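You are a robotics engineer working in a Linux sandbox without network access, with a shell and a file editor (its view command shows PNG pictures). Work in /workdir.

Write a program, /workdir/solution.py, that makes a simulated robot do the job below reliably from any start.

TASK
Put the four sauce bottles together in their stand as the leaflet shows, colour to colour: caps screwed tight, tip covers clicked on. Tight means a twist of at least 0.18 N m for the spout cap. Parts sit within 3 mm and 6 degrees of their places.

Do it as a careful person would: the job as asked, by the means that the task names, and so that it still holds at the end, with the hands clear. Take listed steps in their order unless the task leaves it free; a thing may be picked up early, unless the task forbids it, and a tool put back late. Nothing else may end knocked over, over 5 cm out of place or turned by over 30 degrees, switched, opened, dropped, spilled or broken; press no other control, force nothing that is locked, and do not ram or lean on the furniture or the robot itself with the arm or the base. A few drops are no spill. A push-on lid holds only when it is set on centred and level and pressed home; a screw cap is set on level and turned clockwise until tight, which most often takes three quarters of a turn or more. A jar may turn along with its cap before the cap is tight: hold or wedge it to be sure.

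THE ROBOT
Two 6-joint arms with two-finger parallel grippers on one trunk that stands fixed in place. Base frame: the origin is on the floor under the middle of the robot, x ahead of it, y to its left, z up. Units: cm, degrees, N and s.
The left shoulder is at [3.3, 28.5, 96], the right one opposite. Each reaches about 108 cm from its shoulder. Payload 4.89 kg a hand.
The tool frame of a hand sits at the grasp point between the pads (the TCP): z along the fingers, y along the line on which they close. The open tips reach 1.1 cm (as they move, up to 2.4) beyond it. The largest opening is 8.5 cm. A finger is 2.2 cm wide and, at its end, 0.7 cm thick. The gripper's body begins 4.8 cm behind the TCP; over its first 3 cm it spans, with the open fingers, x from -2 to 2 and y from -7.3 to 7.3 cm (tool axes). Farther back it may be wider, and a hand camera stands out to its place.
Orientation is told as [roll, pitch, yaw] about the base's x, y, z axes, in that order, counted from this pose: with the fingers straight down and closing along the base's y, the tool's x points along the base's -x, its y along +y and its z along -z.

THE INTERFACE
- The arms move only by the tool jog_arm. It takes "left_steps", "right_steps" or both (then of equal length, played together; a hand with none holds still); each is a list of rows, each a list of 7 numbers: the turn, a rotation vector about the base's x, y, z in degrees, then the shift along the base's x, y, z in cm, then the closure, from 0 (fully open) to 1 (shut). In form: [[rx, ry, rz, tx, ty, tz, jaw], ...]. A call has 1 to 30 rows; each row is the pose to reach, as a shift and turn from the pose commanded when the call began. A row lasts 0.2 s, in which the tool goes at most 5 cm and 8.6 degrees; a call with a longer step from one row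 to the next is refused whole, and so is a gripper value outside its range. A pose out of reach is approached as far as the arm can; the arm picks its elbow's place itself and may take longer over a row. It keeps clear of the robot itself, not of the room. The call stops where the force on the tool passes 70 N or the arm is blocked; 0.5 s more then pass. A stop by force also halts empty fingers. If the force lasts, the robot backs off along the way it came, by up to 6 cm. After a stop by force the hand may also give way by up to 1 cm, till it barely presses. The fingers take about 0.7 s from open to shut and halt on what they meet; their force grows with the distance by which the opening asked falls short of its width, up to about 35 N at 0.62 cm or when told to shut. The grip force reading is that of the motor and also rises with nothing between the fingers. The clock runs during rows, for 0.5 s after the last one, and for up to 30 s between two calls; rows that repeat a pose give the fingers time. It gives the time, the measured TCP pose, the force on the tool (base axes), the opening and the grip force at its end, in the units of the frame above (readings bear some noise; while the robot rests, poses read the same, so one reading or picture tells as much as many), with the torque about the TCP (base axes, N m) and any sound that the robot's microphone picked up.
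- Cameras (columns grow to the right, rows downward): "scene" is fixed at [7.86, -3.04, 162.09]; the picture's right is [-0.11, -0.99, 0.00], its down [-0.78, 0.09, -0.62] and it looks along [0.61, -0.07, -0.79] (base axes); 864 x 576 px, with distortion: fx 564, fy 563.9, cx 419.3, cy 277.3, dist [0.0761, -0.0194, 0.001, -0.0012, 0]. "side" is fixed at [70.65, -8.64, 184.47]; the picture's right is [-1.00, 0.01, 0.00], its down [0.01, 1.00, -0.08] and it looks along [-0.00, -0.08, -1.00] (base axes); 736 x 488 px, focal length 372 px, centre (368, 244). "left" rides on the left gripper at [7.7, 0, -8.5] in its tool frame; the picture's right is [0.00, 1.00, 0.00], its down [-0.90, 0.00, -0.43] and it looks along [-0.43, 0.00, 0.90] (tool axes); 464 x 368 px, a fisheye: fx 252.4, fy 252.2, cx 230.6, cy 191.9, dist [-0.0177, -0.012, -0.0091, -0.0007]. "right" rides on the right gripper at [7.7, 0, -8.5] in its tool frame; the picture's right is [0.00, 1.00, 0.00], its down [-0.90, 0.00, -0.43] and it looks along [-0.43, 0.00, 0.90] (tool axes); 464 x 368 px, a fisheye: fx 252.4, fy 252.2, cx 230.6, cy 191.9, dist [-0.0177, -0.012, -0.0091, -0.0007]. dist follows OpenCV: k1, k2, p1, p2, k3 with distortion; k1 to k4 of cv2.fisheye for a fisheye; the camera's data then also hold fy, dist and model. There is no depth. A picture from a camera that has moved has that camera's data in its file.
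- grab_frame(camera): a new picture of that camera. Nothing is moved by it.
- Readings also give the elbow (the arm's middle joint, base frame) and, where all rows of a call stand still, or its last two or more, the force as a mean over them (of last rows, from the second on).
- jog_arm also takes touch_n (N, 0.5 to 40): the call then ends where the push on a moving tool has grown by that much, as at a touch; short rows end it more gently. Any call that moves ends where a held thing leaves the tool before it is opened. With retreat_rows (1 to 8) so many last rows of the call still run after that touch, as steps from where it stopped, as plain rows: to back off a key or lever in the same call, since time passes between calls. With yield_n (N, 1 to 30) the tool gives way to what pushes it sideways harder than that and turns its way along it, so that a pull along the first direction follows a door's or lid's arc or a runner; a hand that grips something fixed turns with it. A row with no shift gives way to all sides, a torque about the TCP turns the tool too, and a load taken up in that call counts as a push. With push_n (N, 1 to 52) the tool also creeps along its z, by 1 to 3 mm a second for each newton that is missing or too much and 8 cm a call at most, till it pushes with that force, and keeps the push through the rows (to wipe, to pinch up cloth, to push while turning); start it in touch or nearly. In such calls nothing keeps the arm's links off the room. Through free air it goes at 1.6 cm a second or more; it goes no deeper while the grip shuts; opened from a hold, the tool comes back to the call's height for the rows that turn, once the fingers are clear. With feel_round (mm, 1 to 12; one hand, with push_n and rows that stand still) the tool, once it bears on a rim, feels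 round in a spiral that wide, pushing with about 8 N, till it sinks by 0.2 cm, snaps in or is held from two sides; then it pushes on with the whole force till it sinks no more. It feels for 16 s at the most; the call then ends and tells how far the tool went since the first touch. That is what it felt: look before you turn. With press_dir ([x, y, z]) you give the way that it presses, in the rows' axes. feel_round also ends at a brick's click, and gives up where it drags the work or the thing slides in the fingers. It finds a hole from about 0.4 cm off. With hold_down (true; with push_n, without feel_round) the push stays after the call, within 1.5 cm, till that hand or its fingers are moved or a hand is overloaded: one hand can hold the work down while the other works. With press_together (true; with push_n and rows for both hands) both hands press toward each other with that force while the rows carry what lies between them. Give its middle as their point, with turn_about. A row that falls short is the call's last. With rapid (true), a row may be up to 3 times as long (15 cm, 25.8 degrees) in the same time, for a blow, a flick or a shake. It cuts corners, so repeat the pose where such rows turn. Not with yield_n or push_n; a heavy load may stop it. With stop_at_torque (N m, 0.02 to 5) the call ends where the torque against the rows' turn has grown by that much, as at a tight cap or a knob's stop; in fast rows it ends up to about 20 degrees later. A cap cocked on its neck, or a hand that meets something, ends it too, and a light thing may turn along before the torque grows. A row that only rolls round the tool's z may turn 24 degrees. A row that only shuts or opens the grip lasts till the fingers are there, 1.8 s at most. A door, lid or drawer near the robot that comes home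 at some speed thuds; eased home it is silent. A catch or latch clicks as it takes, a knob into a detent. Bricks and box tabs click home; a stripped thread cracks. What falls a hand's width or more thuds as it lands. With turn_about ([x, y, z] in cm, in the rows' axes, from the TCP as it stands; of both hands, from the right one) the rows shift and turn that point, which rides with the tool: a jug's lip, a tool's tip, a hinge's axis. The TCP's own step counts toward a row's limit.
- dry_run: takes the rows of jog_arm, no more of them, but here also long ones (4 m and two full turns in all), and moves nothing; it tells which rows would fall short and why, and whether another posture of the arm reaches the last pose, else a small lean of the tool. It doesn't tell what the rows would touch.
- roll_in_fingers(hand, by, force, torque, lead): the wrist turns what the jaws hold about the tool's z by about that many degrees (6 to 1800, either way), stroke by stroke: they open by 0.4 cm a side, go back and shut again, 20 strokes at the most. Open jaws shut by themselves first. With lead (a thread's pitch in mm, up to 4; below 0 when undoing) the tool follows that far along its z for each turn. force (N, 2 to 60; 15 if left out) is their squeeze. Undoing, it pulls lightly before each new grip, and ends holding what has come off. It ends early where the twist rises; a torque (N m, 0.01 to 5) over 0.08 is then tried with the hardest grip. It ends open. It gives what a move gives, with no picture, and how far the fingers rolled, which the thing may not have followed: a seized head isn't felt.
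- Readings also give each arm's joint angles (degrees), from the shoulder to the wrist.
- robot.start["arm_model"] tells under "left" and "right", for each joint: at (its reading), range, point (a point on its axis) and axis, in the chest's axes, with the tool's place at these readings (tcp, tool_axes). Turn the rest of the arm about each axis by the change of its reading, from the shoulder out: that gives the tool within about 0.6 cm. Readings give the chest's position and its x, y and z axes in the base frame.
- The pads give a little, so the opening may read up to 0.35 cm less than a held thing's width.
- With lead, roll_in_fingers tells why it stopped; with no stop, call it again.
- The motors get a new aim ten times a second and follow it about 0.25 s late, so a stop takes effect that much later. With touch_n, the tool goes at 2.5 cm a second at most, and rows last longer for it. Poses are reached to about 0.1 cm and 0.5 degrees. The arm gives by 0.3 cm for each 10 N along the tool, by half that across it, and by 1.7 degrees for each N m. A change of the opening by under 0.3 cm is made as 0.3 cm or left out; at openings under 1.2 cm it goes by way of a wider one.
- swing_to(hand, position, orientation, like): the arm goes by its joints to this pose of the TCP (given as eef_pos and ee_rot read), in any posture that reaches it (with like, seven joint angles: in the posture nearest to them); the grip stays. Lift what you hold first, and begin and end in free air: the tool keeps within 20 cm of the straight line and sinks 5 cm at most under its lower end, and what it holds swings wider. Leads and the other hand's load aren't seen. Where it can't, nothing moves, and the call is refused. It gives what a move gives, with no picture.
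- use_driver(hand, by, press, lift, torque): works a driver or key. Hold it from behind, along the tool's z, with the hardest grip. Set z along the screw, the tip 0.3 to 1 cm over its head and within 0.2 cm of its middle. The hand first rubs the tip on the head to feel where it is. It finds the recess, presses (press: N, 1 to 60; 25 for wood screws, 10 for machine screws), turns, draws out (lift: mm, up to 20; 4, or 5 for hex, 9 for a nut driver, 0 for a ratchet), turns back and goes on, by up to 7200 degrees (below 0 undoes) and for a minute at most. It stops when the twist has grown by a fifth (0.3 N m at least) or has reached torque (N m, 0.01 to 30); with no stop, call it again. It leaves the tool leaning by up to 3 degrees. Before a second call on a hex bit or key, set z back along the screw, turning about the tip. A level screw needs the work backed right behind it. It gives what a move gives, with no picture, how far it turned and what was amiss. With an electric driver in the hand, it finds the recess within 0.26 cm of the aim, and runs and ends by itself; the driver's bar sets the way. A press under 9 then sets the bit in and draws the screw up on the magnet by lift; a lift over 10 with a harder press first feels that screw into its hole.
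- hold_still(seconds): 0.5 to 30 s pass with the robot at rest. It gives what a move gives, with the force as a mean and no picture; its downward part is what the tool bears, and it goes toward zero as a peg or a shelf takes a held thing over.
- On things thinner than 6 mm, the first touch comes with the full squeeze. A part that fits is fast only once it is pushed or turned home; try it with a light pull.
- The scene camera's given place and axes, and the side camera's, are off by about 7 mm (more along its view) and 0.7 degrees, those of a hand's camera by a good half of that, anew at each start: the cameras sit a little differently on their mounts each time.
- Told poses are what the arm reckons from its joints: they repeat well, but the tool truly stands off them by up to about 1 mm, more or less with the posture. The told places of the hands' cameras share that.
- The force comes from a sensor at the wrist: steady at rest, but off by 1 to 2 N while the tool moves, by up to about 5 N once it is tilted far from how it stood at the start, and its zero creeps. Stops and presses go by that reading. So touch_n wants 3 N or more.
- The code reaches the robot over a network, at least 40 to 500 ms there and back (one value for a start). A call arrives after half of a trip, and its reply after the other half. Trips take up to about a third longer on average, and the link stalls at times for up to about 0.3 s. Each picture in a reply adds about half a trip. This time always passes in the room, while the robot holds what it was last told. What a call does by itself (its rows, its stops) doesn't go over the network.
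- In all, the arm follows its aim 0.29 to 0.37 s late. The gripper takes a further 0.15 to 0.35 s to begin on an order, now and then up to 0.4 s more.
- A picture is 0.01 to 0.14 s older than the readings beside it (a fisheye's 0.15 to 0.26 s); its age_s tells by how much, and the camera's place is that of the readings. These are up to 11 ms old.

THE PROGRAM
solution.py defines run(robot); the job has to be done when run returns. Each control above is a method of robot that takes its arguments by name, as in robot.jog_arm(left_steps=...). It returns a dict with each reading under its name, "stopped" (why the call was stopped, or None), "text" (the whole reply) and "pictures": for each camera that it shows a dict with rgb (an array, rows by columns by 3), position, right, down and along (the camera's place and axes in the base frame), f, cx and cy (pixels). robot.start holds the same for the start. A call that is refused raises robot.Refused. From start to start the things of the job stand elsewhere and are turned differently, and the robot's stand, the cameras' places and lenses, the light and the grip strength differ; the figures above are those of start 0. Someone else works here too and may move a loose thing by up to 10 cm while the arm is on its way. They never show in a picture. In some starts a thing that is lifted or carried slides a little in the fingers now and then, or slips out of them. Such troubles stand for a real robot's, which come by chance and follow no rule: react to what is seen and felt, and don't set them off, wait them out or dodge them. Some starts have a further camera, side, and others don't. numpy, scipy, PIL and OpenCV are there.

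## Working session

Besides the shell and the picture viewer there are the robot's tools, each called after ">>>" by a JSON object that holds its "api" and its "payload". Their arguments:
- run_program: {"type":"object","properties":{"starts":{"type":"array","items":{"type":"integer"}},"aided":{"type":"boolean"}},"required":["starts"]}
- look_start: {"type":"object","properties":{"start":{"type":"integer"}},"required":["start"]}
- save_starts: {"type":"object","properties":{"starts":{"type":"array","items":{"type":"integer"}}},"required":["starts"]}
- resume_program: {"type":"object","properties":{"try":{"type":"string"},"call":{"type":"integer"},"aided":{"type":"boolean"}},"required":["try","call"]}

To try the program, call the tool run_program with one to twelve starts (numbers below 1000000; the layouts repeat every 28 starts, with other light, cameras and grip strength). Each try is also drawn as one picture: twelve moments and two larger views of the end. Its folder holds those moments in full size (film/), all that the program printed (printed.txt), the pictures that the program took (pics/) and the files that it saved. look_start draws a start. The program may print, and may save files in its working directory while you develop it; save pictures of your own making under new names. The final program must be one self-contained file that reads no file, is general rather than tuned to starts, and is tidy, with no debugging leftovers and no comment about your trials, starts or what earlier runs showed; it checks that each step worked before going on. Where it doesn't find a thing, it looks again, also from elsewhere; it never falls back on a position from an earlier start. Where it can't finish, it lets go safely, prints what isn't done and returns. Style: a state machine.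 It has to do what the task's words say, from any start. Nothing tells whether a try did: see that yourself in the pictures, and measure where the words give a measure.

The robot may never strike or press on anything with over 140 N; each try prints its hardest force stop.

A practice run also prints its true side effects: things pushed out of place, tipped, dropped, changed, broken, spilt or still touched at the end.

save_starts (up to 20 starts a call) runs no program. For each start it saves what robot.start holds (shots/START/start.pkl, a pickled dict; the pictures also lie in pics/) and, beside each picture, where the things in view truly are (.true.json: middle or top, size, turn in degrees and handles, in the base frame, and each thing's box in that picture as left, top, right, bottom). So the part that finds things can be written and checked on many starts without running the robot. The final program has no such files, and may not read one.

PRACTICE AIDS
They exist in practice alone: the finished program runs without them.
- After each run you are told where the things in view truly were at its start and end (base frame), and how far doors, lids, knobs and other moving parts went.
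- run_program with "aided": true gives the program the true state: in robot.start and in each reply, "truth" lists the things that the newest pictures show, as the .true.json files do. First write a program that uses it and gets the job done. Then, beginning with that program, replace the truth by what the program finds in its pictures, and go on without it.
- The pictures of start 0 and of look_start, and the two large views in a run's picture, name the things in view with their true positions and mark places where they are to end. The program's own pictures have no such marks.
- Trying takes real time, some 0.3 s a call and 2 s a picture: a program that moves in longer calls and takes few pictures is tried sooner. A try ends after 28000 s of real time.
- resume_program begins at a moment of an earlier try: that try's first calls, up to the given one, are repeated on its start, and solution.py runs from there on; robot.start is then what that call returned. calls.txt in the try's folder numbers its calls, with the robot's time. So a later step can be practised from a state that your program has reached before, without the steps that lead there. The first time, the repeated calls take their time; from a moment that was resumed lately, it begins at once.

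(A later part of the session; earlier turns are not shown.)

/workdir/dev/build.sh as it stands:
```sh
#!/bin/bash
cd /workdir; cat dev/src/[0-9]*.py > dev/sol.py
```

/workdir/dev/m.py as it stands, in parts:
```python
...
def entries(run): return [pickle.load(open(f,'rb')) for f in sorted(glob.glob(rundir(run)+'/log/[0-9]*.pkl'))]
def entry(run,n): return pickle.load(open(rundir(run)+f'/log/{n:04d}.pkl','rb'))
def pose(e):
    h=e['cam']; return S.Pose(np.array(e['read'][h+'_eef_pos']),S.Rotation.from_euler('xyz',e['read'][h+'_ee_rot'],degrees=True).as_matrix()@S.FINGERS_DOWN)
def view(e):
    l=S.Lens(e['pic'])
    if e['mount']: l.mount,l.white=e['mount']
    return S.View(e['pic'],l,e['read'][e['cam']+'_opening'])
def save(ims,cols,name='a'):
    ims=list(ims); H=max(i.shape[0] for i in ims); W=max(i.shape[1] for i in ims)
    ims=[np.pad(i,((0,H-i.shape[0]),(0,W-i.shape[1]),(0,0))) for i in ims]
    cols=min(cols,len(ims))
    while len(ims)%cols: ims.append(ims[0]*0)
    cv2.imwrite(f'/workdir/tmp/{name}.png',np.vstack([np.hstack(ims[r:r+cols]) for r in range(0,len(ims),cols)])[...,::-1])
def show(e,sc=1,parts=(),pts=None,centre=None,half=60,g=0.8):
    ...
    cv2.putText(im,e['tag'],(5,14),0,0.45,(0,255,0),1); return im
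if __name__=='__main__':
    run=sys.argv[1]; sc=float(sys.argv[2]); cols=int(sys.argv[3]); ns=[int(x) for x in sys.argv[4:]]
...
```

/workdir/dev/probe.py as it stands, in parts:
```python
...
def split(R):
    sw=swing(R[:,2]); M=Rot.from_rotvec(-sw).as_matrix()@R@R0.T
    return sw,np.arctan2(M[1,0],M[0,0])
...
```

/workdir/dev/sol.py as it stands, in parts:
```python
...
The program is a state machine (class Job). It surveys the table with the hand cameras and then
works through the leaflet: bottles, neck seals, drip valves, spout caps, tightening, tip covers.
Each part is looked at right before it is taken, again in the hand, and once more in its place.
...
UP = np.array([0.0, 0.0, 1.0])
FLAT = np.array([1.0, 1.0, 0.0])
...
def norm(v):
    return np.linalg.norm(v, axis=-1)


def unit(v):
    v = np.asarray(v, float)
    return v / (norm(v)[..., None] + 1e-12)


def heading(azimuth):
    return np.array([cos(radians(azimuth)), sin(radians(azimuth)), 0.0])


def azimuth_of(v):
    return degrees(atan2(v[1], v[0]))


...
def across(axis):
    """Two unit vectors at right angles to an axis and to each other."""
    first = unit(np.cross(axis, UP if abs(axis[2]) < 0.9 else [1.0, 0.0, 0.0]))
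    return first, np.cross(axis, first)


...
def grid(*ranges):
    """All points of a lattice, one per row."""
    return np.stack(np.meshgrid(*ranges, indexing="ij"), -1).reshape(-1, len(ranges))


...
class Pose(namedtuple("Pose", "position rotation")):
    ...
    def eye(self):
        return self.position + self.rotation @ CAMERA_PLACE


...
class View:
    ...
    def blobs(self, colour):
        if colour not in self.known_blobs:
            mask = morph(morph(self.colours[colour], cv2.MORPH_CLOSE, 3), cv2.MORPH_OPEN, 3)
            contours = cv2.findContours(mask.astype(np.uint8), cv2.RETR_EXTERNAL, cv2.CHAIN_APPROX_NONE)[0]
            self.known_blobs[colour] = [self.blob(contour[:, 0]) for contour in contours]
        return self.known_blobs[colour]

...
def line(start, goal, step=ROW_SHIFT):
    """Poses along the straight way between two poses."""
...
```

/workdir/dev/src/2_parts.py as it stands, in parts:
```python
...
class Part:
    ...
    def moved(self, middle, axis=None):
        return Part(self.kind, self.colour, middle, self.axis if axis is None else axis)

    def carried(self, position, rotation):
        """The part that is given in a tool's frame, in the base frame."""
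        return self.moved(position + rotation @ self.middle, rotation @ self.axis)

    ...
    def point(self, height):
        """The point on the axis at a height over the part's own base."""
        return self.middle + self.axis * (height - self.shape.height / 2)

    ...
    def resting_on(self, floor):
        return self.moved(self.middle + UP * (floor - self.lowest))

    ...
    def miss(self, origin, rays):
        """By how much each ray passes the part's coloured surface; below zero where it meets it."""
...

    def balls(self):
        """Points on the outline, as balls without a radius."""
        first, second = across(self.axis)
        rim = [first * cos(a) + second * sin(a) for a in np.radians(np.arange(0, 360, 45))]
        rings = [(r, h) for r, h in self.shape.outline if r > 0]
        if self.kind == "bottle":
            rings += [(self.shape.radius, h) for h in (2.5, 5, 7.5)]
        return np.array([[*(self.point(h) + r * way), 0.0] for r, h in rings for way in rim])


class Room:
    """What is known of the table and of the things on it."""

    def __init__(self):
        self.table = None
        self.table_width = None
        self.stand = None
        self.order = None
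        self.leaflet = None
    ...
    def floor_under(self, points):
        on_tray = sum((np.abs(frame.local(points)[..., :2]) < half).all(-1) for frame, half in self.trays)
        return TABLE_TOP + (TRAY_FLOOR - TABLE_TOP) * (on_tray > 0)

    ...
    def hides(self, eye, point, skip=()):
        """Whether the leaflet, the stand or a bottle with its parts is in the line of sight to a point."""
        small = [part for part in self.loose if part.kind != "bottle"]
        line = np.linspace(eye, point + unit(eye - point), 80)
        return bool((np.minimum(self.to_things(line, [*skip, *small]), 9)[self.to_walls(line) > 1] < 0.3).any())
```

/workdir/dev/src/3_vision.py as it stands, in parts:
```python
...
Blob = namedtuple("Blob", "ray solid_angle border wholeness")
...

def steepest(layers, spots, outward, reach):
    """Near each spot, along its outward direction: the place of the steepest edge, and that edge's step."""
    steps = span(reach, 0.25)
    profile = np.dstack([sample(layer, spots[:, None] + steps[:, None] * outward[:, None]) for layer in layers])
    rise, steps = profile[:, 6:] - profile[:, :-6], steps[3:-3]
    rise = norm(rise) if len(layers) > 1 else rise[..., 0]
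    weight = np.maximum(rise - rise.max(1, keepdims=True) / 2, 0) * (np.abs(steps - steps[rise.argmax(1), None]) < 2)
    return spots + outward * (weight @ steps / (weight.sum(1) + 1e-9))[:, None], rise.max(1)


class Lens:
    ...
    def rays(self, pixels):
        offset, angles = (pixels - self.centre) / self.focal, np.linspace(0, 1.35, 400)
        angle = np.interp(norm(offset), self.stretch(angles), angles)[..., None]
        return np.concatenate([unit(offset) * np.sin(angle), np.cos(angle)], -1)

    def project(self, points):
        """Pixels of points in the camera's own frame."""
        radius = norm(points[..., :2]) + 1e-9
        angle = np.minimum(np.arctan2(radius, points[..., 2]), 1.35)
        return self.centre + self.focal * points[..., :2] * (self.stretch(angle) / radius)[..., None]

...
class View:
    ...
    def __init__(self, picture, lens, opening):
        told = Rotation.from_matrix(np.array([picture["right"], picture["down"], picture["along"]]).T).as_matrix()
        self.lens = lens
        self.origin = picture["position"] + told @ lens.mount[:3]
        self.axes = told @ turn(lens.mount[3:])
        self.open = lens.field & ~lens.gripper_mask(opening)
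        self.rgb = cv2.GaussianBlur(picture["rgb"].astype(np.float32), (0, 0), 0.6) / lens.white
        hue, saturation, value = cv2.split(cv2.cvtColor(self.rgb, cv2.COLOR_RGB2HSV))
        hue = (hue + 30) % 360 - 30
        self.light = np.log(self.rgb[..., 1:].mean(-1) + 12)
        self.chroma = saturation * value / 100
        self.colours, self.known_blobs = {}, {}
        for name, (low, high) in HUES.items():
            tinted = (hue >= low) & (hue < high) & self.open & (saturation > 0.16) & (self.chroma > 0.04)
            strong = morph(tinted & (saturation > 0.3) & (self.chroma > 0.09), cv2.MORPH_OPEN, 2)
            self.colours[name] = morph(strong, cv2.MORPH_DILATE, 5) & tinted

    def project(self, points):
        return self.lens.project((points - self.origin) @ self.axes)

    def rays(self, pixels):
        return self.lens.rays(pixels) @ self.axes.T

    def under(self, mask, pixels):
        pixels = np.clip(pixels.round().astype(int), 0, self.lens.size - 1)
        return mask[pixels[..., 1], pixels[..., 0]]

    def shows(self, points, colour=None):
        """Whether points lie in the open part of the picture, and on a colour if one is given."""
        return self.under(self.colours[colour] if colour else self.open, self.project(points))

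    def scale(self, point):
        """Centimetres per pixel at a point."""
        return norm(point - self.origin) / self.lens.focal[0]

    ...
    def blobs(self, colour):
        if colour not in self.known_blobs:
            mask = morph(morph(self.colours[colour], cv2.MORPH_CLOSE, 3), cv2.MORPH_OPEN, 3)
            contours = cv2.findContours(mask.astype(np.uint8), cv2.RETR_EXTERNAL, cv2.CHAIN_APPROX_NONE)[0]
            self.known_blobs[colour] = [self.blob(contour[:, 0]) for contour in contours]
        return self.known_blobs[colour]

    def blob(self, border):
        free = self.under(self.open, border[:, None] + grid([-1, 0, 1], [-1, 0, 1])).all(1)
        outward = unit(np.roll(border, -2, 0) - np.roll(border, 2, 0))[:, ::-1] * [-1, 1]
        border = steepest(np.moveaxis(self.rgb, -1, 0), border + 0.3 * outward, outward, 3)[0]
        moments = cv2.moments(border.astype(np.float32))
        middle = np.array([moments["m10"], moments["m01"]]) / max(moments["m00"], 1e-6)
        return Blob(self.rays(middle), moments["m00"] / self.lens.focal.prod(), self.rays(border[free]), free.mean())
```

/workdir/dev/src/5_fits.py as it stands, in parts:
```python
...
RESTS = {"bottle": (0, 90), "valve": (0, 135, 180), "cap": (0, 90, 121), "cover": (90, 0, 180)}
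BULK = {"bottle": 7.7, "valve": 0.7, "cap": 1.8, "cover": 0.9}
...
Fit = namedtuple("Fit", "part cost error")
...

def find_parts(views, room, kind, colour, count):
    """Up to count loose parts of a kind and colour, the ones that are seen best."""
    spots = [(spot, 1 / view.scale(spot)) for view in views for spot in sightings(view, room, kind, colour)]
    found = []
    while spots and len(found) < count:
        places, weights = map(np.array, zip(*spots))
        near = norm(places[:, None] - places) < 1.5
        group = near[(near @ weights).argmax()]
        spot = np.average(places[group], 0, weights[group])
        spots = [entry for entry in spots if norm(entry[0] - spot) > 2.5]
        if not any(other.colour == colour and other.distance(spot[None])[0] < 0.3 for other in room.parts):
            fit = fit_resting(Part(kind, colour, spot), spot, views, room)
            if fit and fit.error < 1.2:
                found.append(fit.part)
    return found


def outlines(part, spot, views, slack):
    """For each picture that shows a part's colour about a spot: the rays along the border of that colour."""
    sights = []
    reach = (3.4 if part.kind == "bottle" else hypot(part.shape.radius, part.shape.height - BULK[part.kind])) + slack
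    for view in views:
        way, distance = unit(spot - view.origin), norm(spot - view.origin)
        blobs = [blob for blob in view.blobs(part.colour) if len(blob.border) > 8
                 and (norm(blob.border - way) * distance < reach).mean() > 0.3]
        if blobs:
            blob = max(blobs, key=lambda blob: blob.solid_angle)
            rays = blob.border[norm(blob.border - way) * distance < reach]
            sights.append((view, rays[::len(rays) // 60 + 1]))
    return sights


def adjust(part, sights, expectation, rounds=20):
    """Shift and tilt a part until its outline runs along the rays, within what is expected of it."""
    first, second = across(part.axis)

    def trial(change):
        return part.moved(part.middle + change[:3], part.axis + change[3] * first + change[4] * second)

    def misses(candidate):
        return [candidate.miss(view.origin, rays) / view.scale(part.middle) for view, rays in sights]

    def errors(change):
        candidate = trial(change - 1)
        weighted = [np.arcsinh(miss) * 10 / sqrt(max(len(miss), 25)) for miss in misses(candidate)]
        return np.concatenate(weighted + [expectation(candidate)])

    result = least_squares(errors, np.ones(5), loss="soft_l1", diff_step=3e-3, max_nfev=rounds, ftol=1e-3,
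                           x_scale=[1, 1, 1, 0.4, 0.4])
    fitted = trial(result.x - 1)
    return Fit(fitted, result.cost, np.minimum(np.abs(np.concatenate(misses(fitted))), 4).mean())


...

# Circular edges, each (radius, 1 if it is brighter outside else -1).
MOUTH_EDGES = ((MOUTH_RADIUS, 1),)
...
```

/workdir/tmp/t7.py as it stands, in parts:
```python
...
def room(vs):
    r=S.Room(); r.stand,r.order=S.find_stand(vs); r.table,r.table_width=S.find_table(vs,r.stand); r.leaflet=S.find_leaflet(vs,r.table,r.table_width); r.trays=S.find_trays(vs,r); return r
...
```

View /workdir/tmp/a.png

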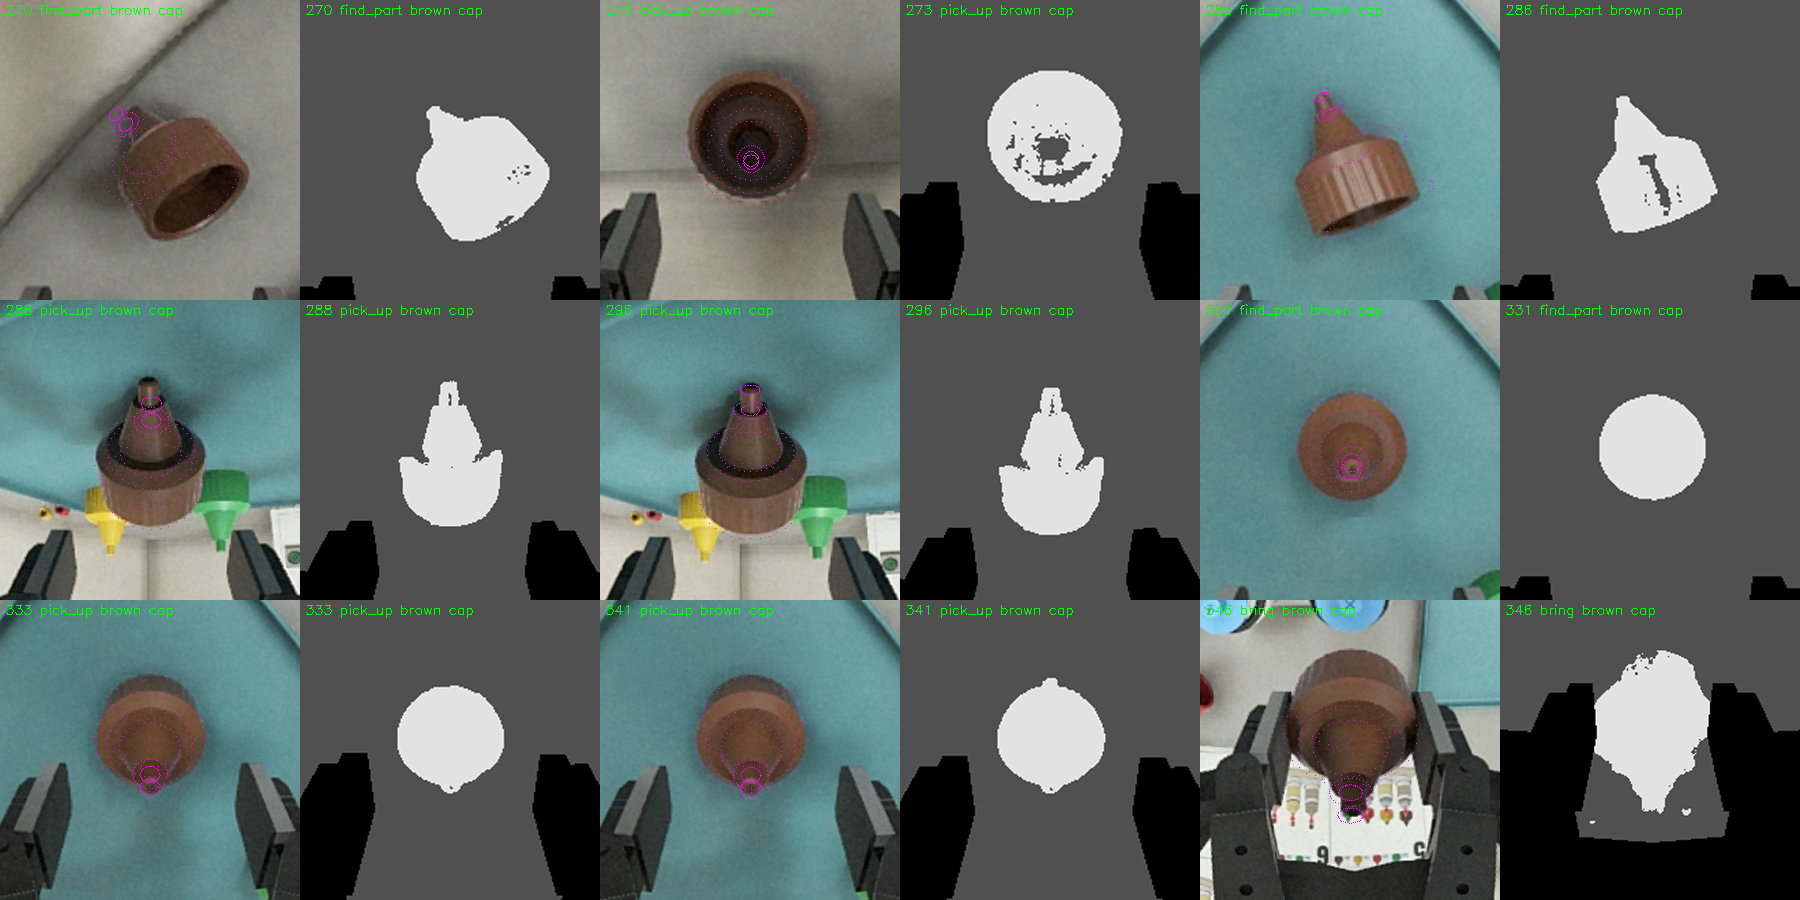

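```bash
cd /workdir; python - <<'E'
p='dev/src/2_parts.py'; s=open(p).read()
i=s.index("    def balls(self):"); j=s.index("class Room:")
s=s[:i]+'''    def circles(self, rings, count):
        """Points on circles round the axis, each circle given as (radius, height)."""
        first, second = across(self.axis)
        angles = np.linspace(0, 2 * np.pi, count, endpoint=False)[:, None]
        return np.array([self.point(h) + r * (first * np.cos(angles) + second * np.sin(angles)) for r, h in rings])

    def balls(self):
        """Points on the outline, as balls without a radius."""
        rings = [(r, h) for r, h in self.shape.outline if r > 0]
        if self.kind == "bottle":
            rings += [(self.shape.radius, h) for h in (2.5, 5, 7.5)]
        return np.pad(self.circles(rings, 8).reshape(-1, 3), ((0, 0), (0, 1)))


'''+s[j:]
open(p,'w').write(s)
p='dev/src/3_vision.py'; s=open(p).read()
i=s.index("    def blob(self, border):")
s=s[:i]+'''    def blob(self, border, reach=3):
        """The blob whose border runs along the steepest edges close to a closed line of pixels."""
        free = self.under(self.open, border[:, None] + grid([-1, 0, 1], [-1, 0, 1])).all(1)
        outward = unit(np.roll(border, -2, 0) - np.roll(border, 2, 0))[:, ::-1] * [-1, 1]
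        border = steepest(self.layers, border + 0.3 * outward, outward, reach)[0]
        moments = cv2.moments(border.astype(np.float32))
        middle = np.array([moments["m10"], moments["m01"]]) / max(moments["m00"], 1e-6)
        return Blob(self.rays(middle), moments["m00"] / self.lens.focal.prod(), self.rays(border[free]), free.mean())

    def silhouette(self, part):
        """The pixels that a part would cover."""
        mask = np.zeros(self.open.shape, np.uint8)
        circles = self.project(part.circles(part.shape.outline, 24)).round().astype(np.int32)
        for pair in zip(circles, circles[1:]):
            cv2.fillConvexPoly(mask, cv2.convexHull(np.vstack(pair)), 1)
        return mask
'''
s=s.replace("""        self.light = np.log""","""        self.layers = np.sqrt(np.moveaxis(self.rgb, -1, 0))
        self.light = np.log""")
s=s.replace("""            contours = cv2.findContours(mask.astype(np.uint8), cv2.RETR_EXTERNAL, cv2.CHAIN_APPROX_NONE)[0]
            self.known_blobs[colour] = [self.blob(contour[:, 0]) for contour in contours]
""","""            self.known_blobs[colour] = [self.blob(border) for border in borders(mask)]
""")
s=s.replace('''def steepest(''','''def borders(mask):
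    return [line[:, 0] for line in cv2.findContours(mask.astype(np.uint8), cv2.RETR_EXTERNAL, cv2.CHAIN_APPROX_NONE)[0]]


def steepest(''')
open(p,'w').write(s)

p='dev/src/5_fits.py'; s=open(p).read()
i=s.index("def adjust("); j=s.index("# Circular edges")
s=s[:i]+'''def adjust(part, sights, expectation, inner_weight=1.0):
    """Shift and tilt a part until its outline runs along the rays, within what is expected of it."""
    first, second = across(part.axis)

    def trial(change):
        return part.moved(part.middle + change[:3], part.axis + change[3] * first + change[4] * second)

    def misses(candidate):
        pixels = [candidate.miss(view.origin, rays) / view.scale(part.middle) for view, rays in sights]
        return [np.maximum(miss, miss * inner_weight) for miss in pixels]

    def errors(change):
        candidate = trial(change - 1)
        weighted = [np.arcsinh(miss) * 10 / sqrt(max(len(miss), 25)) for miss in misses(candidate)]
        return np.concatenate(weighted + [expectation(candidate)])

    result = least_squares(errors, np.ones(5), loss="soft_l1", diff_step=3e-3, max_nfev=20, ftol=1e-3,
                           x_scale=[1, 1, 1, 0.4, 0.4])
    fitted = trial(result.x - 1)
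    return Fit(fitted, result.cost, np.minimum(np.abs(np.concatenate(misses(fitted))), 4).mean())


def match(part, sights, expectation):
    """Fit a part to the border of its colour, which gloss and shade may eat into, and then to the edges next to it."""
    rough = fit = adjust(part, sights, expectation, inner_weight=0.4)
    for reach in (4, 3) if part.kind != "bottle" else ():
        edges = [(view, view.blob(border, reach).border) for view, _ in sights
                 for border in borders(view.silhouette(fit.part))]
        edges = [(view, rays[::len(rays) // 80 + 1]) for view, rays in edges if len(rays) > 8]
        if edges:
            fit = adjust(fit.part, edges, expectation)
    return Fit(fit.part, fit.cost + rough.cost, max(fit.error, rough.error))


def fit_resting(part, spot, views, room):
    """The pose of a part that rests on the table or a tray about a spot; None if no picture shows it."""
    views = sorted((view for view in views if view.shows(spot) and not room.hides(view.origin, spot, [part])),
                   key=lambda view: view.scale(spot))
    sights = outlines(part, spot, views[:3])
    if not sights:
        return None
    floor, fits = room.floor_under(spot), []
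    for tilt in RESTS[part.kind]:
        def at_rest(candidate, tilt=radians(tilt)):
            axis = sin(tilt) * unit(candidate.axis * FLAT) + cos(tilt) * UP
            return np.r_[(candidate.lowest - floor) / 0.05, (candidate.axis - axis) / 0.02]

        guesses = []
        for azimuth in range(0, 360, 20) if tilt % 180 else (0,):
            axis = sin(radians(tilt)) * heading(azimuth) + cos(radians(tilt)) * UP
            guess = part.moved(spot + axis * (part.shape.height / 2 - BULK[part.kind]), axis).resting_on(floor)
            guesses.append((sum(np.abs(guess.miss(view.origin, rays)).mean() for view, rays in sights), guess))
        fits.append(match(min(guesses, key=lambda entry: entry[0])[1], sights, at_rest))
        if tilt == 90:
            fits.append(match(fits[-1].part.moved(fits[-1].part.middle, -fits[-1].part.axis), sights, at_rest))
    best = min(fits, key=lambda fit: fit.cost)
    return best._replace(part=best.part.resting_on(floor))


def fit_expected(part, views, shift, tilt, axes=np.eye(3)):
    """The pose of a part that is expected at a place, give or take shifts and tilts along some axes."""
    def as_expected(candidate):
        return np.r_[(candidate.middle - part.middle) @ axes / shift, (candidate.axis - part.axis) @ axes / np.radians(tilt)]

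    sights = outlines(part, part.point(BULK[part.kind]), views)
    return match(part, sights, as_expected) if sights else None


'''+s[j:]
s=s.replace("def outlines(part, spot, views, slack):","def outlines(part, spot, views):").replace("BULK[part.kind])) + slack","BULK[part.kind])) + 0.8")
open(p,'w').write(s)
E
dev/build.sh
cat > dev/ev.py <<'E'
"ev.py run [kinds]: refit the logged pictures and compare with the truth"
from m import *
import time
NAMES={'bottle':'bottle','seal':'neck seal','valve':'drip valve','cap':'spout cap','cover':'tip cover'}
def truth(e,p):
    T=[t for t in e['truth'] or [] if t['name'].endswith(NAMES[p.kind]) and S.norm(np.array(t['centre'])-p.middle)<2.5]
    return min(T,key=lambda t:S.norm(np.array(t['centre'])-p.middle)) if T else None
def rep(e,f,what,ims,axes=np.eye(3)):
    if f is None: print(e['tag'],what,'NONE'); return
    p=f.part; t=truth(e,p)
    print(e['tag'],what,'err %.2f cost %.0f tilt %.1f az %.0f'%(f.error,f.cost,p.tilt,S.azimuth_of(p.axis)),*(((p.middle-t['centre'])@axes,t['tilt'],t['yaw']) if t else ()))
    v=view(e); half=int(np.clip(1.3*p.shape.size/v.scale(p.middle)+8,24,110)); ims.append(show(e,150/half,[p],centre=p.middle,half=half))
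if __name__=='__main__':
  ims=[]; kinds=sys.argv[2].split(','); lo,hi=(map(int,sys.argv[3:5]) if len(sys.argv)>3 else (0,9999))
  for e in entries(sys.argv[1]):
    if e['kind'] not in kinds or not lo<=e['n']<=hi: continue
    v=view(e); r=e['room']; p=e['part']
    if e['state'] in('find_part','pick_up') and p.kind in S.BULK and p.kind!='bottle':
        r.loose=[q for q in r.loose if S.norm(q.middle-p.middle)>0.01]
        rep(e,S.fit_resting(p,p.point(S.BULK[p.kind]),[v],r),'one',ims)
        if e['state']=='find_part': first=v
        else: rep(e,S.fit_resting(p,p.point(S.BULK[p.kind]),[v,first],r),'two',[])
    if e['state']=='bring' and e['held'] and e['held'].kind!='seal':
        P=pose(e); l=e['held'].carried(*P); f=S.fit_expected(l,[v],(0.12,0.04,0.12),(2,.7,2),P.rotation); rep(e,f,'held',ims,P.rotation)
        t=truth(e,l)
        if t: print('      prior',(l.middle-t['centre'])@P.rotation)
        if e['kind'] in('cap','cover'): rep(e,S.fit_expected(r.fitted['valve' if e['kind']=='cap' else 'cap',e['sauce']],[v],(.5,.5,.04),(.5,.5,.5)),'seat',ims)
  if ims: save(ims[:24],6)
E
cd dev; time python ev.py 029 bottle,valve,cap
```

```text
30 bring brown bottle held err 0.54 cost 29 tilt 1.3 az -172 [-0.04 -0.06 -0.03] 1 -44.0
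      prior [ 0.06 -0.07 -0.11]
47 bring yellow bottle held err 0.47 cost 26 tilt 0.4 az 166 [-0.02  0.07  0.11] 0 64.0
      prior [-0.02  0.02 -0.09]
49 bring yellow bottle held err 0.22 cost 7 tilt 0.1 az 98 [-0.27  0.03  1.04] 0 64.0
      prior [-0.23  0.05  0.97]
67 bring red bottle held err 0.47 cost 24 tilt 0.2 az -152 [-0.07 -0.    0.22] 0 151.0
      prior [0.02 0.01 0.04]
69 bring red bottle held err 0.22 cost 9 tilt 0.1 az -141 [-0.34 -0.02  1.12] 1 151.0
      prior [-0.3  -0.07  1.06]
90 bring green bottle held err 0.45 cost 23 tilt 0.3 az 106 [-0.04 -0.04  0.23] 1 -113.0
      prior [ 0.05 -0.05  0.11]
92 bring green bottle held err 0.30 cost 13 tilt 0.5 az 79 [-0.31  0.03  0.96] 0 -113.0
      prior [-0.25  0.03  0.81]
94 bring green bottle held err 0.21 cost 8 tilt 0.5 az -71 [-0.45 -0.02  1.66] 1 -113.0
      prior [-0.46  0.    1.58]
186 find_part brown valve one err 0.15 cost 5 tilt 179.6 az -179 [-0.02  0.02 -0.02] 0 -45.0
188 pick_up brown valve one err 0.15 cost 4 tilt 0.7 az 162 [ 0.04  0.03 -0.01] 0 -45.0
188 pick_up brown valve two err 0.14 cost 8 tilt 0.7 az 163 [ 0.02  0.03 -0.01] 0 -45.0
193 bring brown valve held err 0.10 cost 3 tilt 0.9 az -131 [-0.04  0.05  0.05] 0 0.0
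      prior [-0.06  0.   -0.02]
202 find_part yellow valve one err 0.15 cost 5 tilt 179.6 az -176 [ 0.02  0.03 -0.02] 0 165.0
204 pick_up yellow valve one err 0.17 cost 5 tilt 0.6 az -173 [ 0.09 -0.   -0.01] 0 165.0
204 pick_up yellow valve two err 0.15 cost 10 tilt 0.9 az 124 [ 0.06  0.02 -0.  ] 0 165.0
209 bring yellow valve held err 0.11 cost 2 tilt 1.7 az -128 [-0.03  0.03  0.03] 1 -150.0
      prior [-0.07  0.02 -0.05]
220 find_part red valve one err 0.14 cost 5 tilt 179.6 az -170 [ 0.    0.   -0.02] 0 -115.0
222 pick_up red valve one err 0.16 cost 5 tilt 0.6 az 152 [ 0.09 -0.02 -0.01] 0 -115.0
222 pick_up red valve two err 0.11 cost 8 tilt 0.9 az 13 [ 0.04 -0.   -0.  ] 0 -115.0
227 bring red valve held err 0.14 cost 3 tilt 0.8 az -131 [0.   0.   0.01] 0 -55.0
      prior [ 0.08 -0.01  0.05]
236 find_part green valve one err 0.15 cost 5 tilt 179.8 az -167 [-0.06 -0.07 -0.02] 0 -3.0
239 pick_up green valve one err 0.15 cost 5 tilt 0.9 az 161 [ 0.05 -0.01 -0.  ] 0 -3.0
239 pick_up green valve two err 0.31 cost 26 tilt 0.7 az -166 [-0.02 -0.04 -0.01] 0 -3.0
251 find_part green valve one err 0.15 cost 5 tilt 179.8 az 173 [-0.    0.   -0.02] 0 12.0
253 pick_up green valve one err 0.16 cost 5 tilt 0.7 az 169 [ 0.08 -0.03 -0.01] 0 12.0
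253 pick_up green valve two err 0.21 cost 14 tilt 0.6 az 151 [ 0.04 -0.01 -0.01] 0 12.0
260 bring green valve held err 0.17 cost 4 tilt 0.9 az -123 [-0.03 -0.02 -0.05] 1 57.0
      prior [ 0.03 -0.01 -0.03]
270 find_part brown cap one err 0.43 cost 24 tilt 120.6 az -49 [ 0.02 -0.05 -0.02] 121 -49.0
273 pick_up brown cap one err 0.42 cost 27 tilt 122.0 az -47 [ 0.23 -0.13  0.04] 121 -49.0
273 pick_up brown cap two err 0.66 cost 64 tilt 122.4 az -49 [ 0.05 -0.05  0.05] 121 -49.0
286 find_part brown cap one err 0.80 cost 56 tilt 102.5 az -157 [-0.22 -0.06  0.49] 120 -128.0
288 pick_up brown cap one err 1.32 cost 57 tilt 120.6 az -156 [0.18 0.11 0.08] 120 -128.0
288 pick_up brown cap two err 0.88 cost 87 tilt 118.4 az -156 [0.03 0.05 0.14] 120 -128.0
294 find_part brown cap one err 0.36 cost 21 tilt 119.1 az -156 [0.05 0.04 0.12] 120 -128.0
296 pick_up brown cap one err 1.21 cost 53 tilt 120.5 az -155 [0.18 0.11 0.08] 120 -128.0
296 pick_up brown cap two err 0.82 cost 81 tilt 118.5 az -156 [0.   0.04 0.14] 120 -128.0
302 find_part brown cap one err 0.50 cost 27 tilt 118.7 az -156 [0.05 0.03 0.13] 120 -128.0
304 pick_up brown cap one err 1.34 cost 54 tilt 120.5 az -156 [0.22 0.13 0.08] 120 -128.0
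304 pick_up brown cap two err 0.91 cost 88 tilt 118.5 az -156 [0.02 0.04 0.14] 120 -128.0
310 find_part brown cap one err 0.43 cost 24 tilt 118.4 az -156 [0.07 0.06 0.14] 120 -128.0
312 pick_up brown cap one err 1.43 cost 60 tilt 120.7 az -156 [0.19 0.14 0.09] 120 -128.0
312 pick_up brown cap two err 0.88 cost 87 tilt 118.4 az -156 [0.02 0.07 0.14] 120 -128.0
318 find_part brown cap one err 0.40 cost 23 tilt 118.7 az -156 [0.05 0.05 0.13] 120 -128.0
320 pick_up brown cap one err 1.24 cost 55 tilt 120.5 az -156 [0.18 0.13 0.08] 120 -128.0
320 pick_up brown cap two err 0.84 cost 80 tilt 118.2 az -156 [0.02 0.06 0.15] 120 -128.0
331 find_part brown cap one err 0.23 cost 12 tilt 2.1 az -179 [0.06 0.02 0.13] 0 67.0
333 pick_up brown cap one err 1.10 cost 40 tilt 0.1 az 176 [0.11 0.05 0.05] 0 67.0
333 pick_up brown cap two err 0.59 cost 49 tilt 0.8 az 152 [0.11 0.04 0.08] 0 67.0
339 find_part brown cap one err 0.23 cost 12 tilt 2.0 az 176 [0.06 0.04 0.13] 0 67.0
341 pick_up brown cap one err 0.94 cost 37 tilt 0.3 az 124 [0.11 0.03 0.06] 0 67.0
341 pick_up brown cap two err 0.49 cost 45 tilt 0.6 az 154 [0.11 0.03 0.07] 0 67.0
346 bring brown cap held err 1.25 cost 47 tilt 0.9 az 77 [-0.13  0.05  0.26] 0 111.0
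      prior [-0.08 -0.01 -0.04]
346 bring brown cap seat err 0.76 cost 70 tilt 0.5 az -147 [-0.26 -0.2   0.83] 0 0.0
354 find_part brown cap one err 0.23 cost 12 tilt 1.4 az -173 [0.03 0.07 0.1 ] 0 67.0
356 pick_up brown cap one err 1.09 cost 39 tilt 0.3 az 129 [0.06 0.08 0.06] 0 67.0
356 pick_up brown cap two err 0.55 cost 45 tilt 0.7 az 178 [0.06 0.08 0.08] 0 67.0
363 bring brown cap held err 1.30 cost 50 tilt 1.3 az 47 [-0.19 -0.    0.22] 0 111.0
      prior [-0.13 -0.07 -0.16]
363 bring brown cap seat err 0.76 cost 75 tilt 0.3 az -145 [-0.3  -0.21  0.82] 0 0.0
371 find_part brown cap one err 0.24 cost 13 tilt 2.1 az -180 [0.03 0.07 0.13] 0 67.0
373 pick_up brown cap one err 1.06 cost 43 tilt 0.0 az -107 [0.1  0.06 0.05] 0 67.0
373 pick_up brown cap two err 0.57 cost 53 tilt 0.7 az 151 [0.08 0.07 0.08] 0 67.0
380 bring brown cap held err 1.01 cost 40 tilt 1.0 az 42 [-0.21 -0.01  0.24] 0 112.0
      prior [-0.15 -0.03 -0.16]
380 bring brown cap seat err 0.65 cost 76 tilt 0.3 az -153 [-0.31 -0.25  1.02] 0 0.0
388 find_part brown cap one err 0.24 cost 13 tilt 1.4 az -177 [0.1  0.05 0.1 ] 0 67.0
390 pick_up brown cap one err 1.12 cost 43 tilt 0.1 az 77 [0.16 0.09 0.05] 0 67.0
390 pick_up brown cap two err 0.65 cost 55 tilt 0.6 az -169 [0.14 0.07 0.07] 0 67.0
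395 bring brown cap held err 1.01 cost 42 tilt 0.7 az 60 [-0.17  0.07  0.27] 0 112.0
      prior [-0.06  0.01 -0.02]
395 bring brown cap seat err 0.73 cost 67 tilt 0.3 az -143 [-0.22 -0.17  0.75] 0 0.0
real	0m15.556s
user	0m15.206s
sys	0m0.672s
```

```bash
cd /workdir; cat > tmp/c6.py <<'E'
import sys; sys.path.insert(0,'/workdir/dev')
from ev import *
ims=[]
for n in (47,67,90):
    e=entry('029',n); l=e['held'].carried(*pose(e)); t=truth(e,l); l=l.moved(t['centre'],S.UP); v=view(e)
    pts=l.circles([(2.5,0),(2.5,5.7),(2.5,9.7),(2.5,11.2),(1.45,13)],36)
    b=max(v.blobs(l.colour),key=lambda b:b.solid_angle)
    im=show(e,3,pts=pts,centre=l.point(10),half=90)
    c=v.project(l.point(10)).round()-90
    for q in (v.project(v.origin+b.border)-c+0.5)*3-0.5: cv2.circle(im,tuple(int(round(x)) for x in q),0,(0,0,255),-1)
    ims.append(im)
ims+=[show(entry('029',n),1.17) for n in (112,193,346)]
save(ims,3)
E
python tmp/c6.py
```

```text
Traceback (most recent call last):
  File "/workdir/tmp/c6.py", line 12, in <module>
    ims+=[show(entry('029',n),1.17) for n in (112,193,346)]
               ~~~~~^^^^^^^^^
  File "/workdir/dev/m.py", line 6, in entry
    def entry(run,n): return pickle.load(open(rundir(run)+f'/log/{n:04d}.pkl','rb'))
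                                         ~~~~^^^^^^^^^^^^^^^^^^^^^^^^^^^^^^^^^^^^^^
FileNotFoundError: [Errno 2] No such file or directory: '/workdir/runs/029_start0/log/0112.pkl'
```

View /workdir/tmp/a.png

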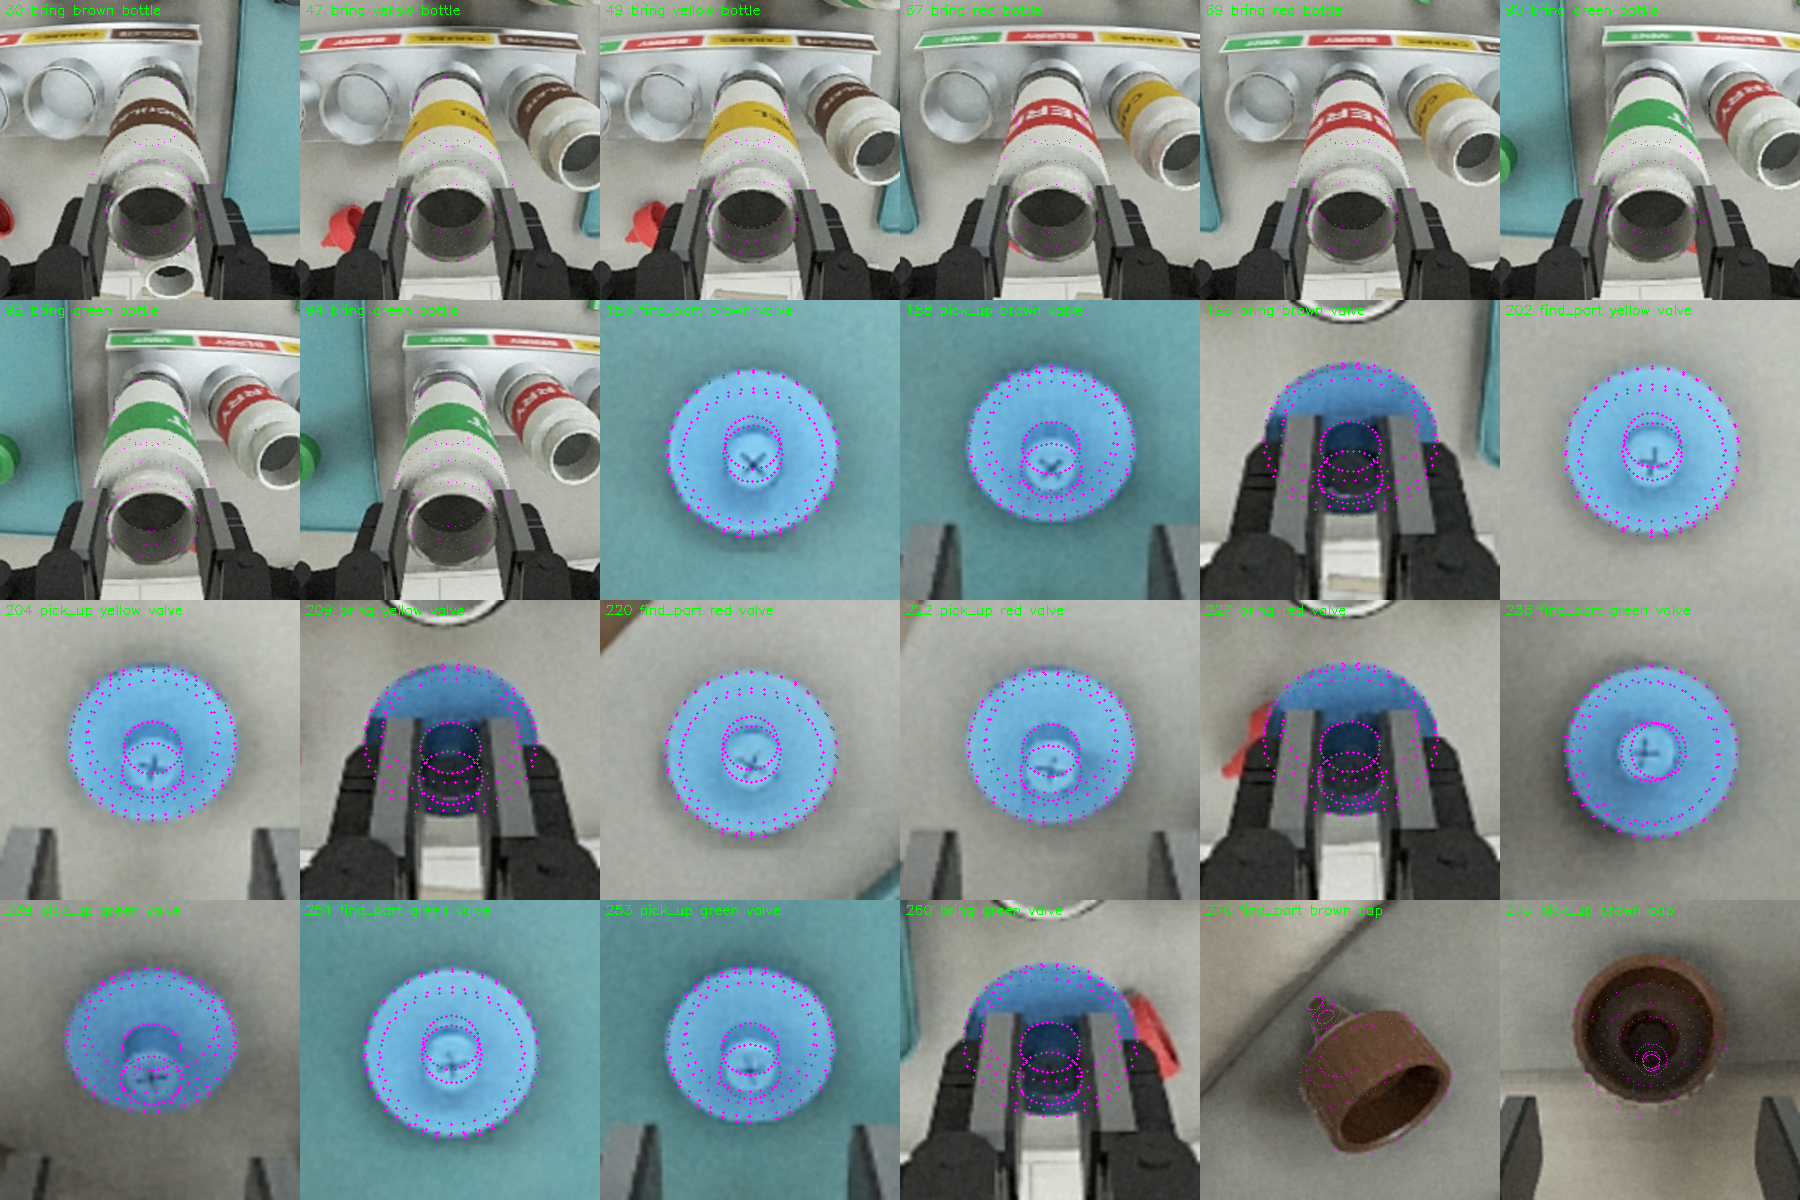

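```bash
cd /workdir; sed -i 's/(112,193,346)/(152,164,346)/' tmp/c6.py; python tmp/c6.py
```

```text
(no output)
```

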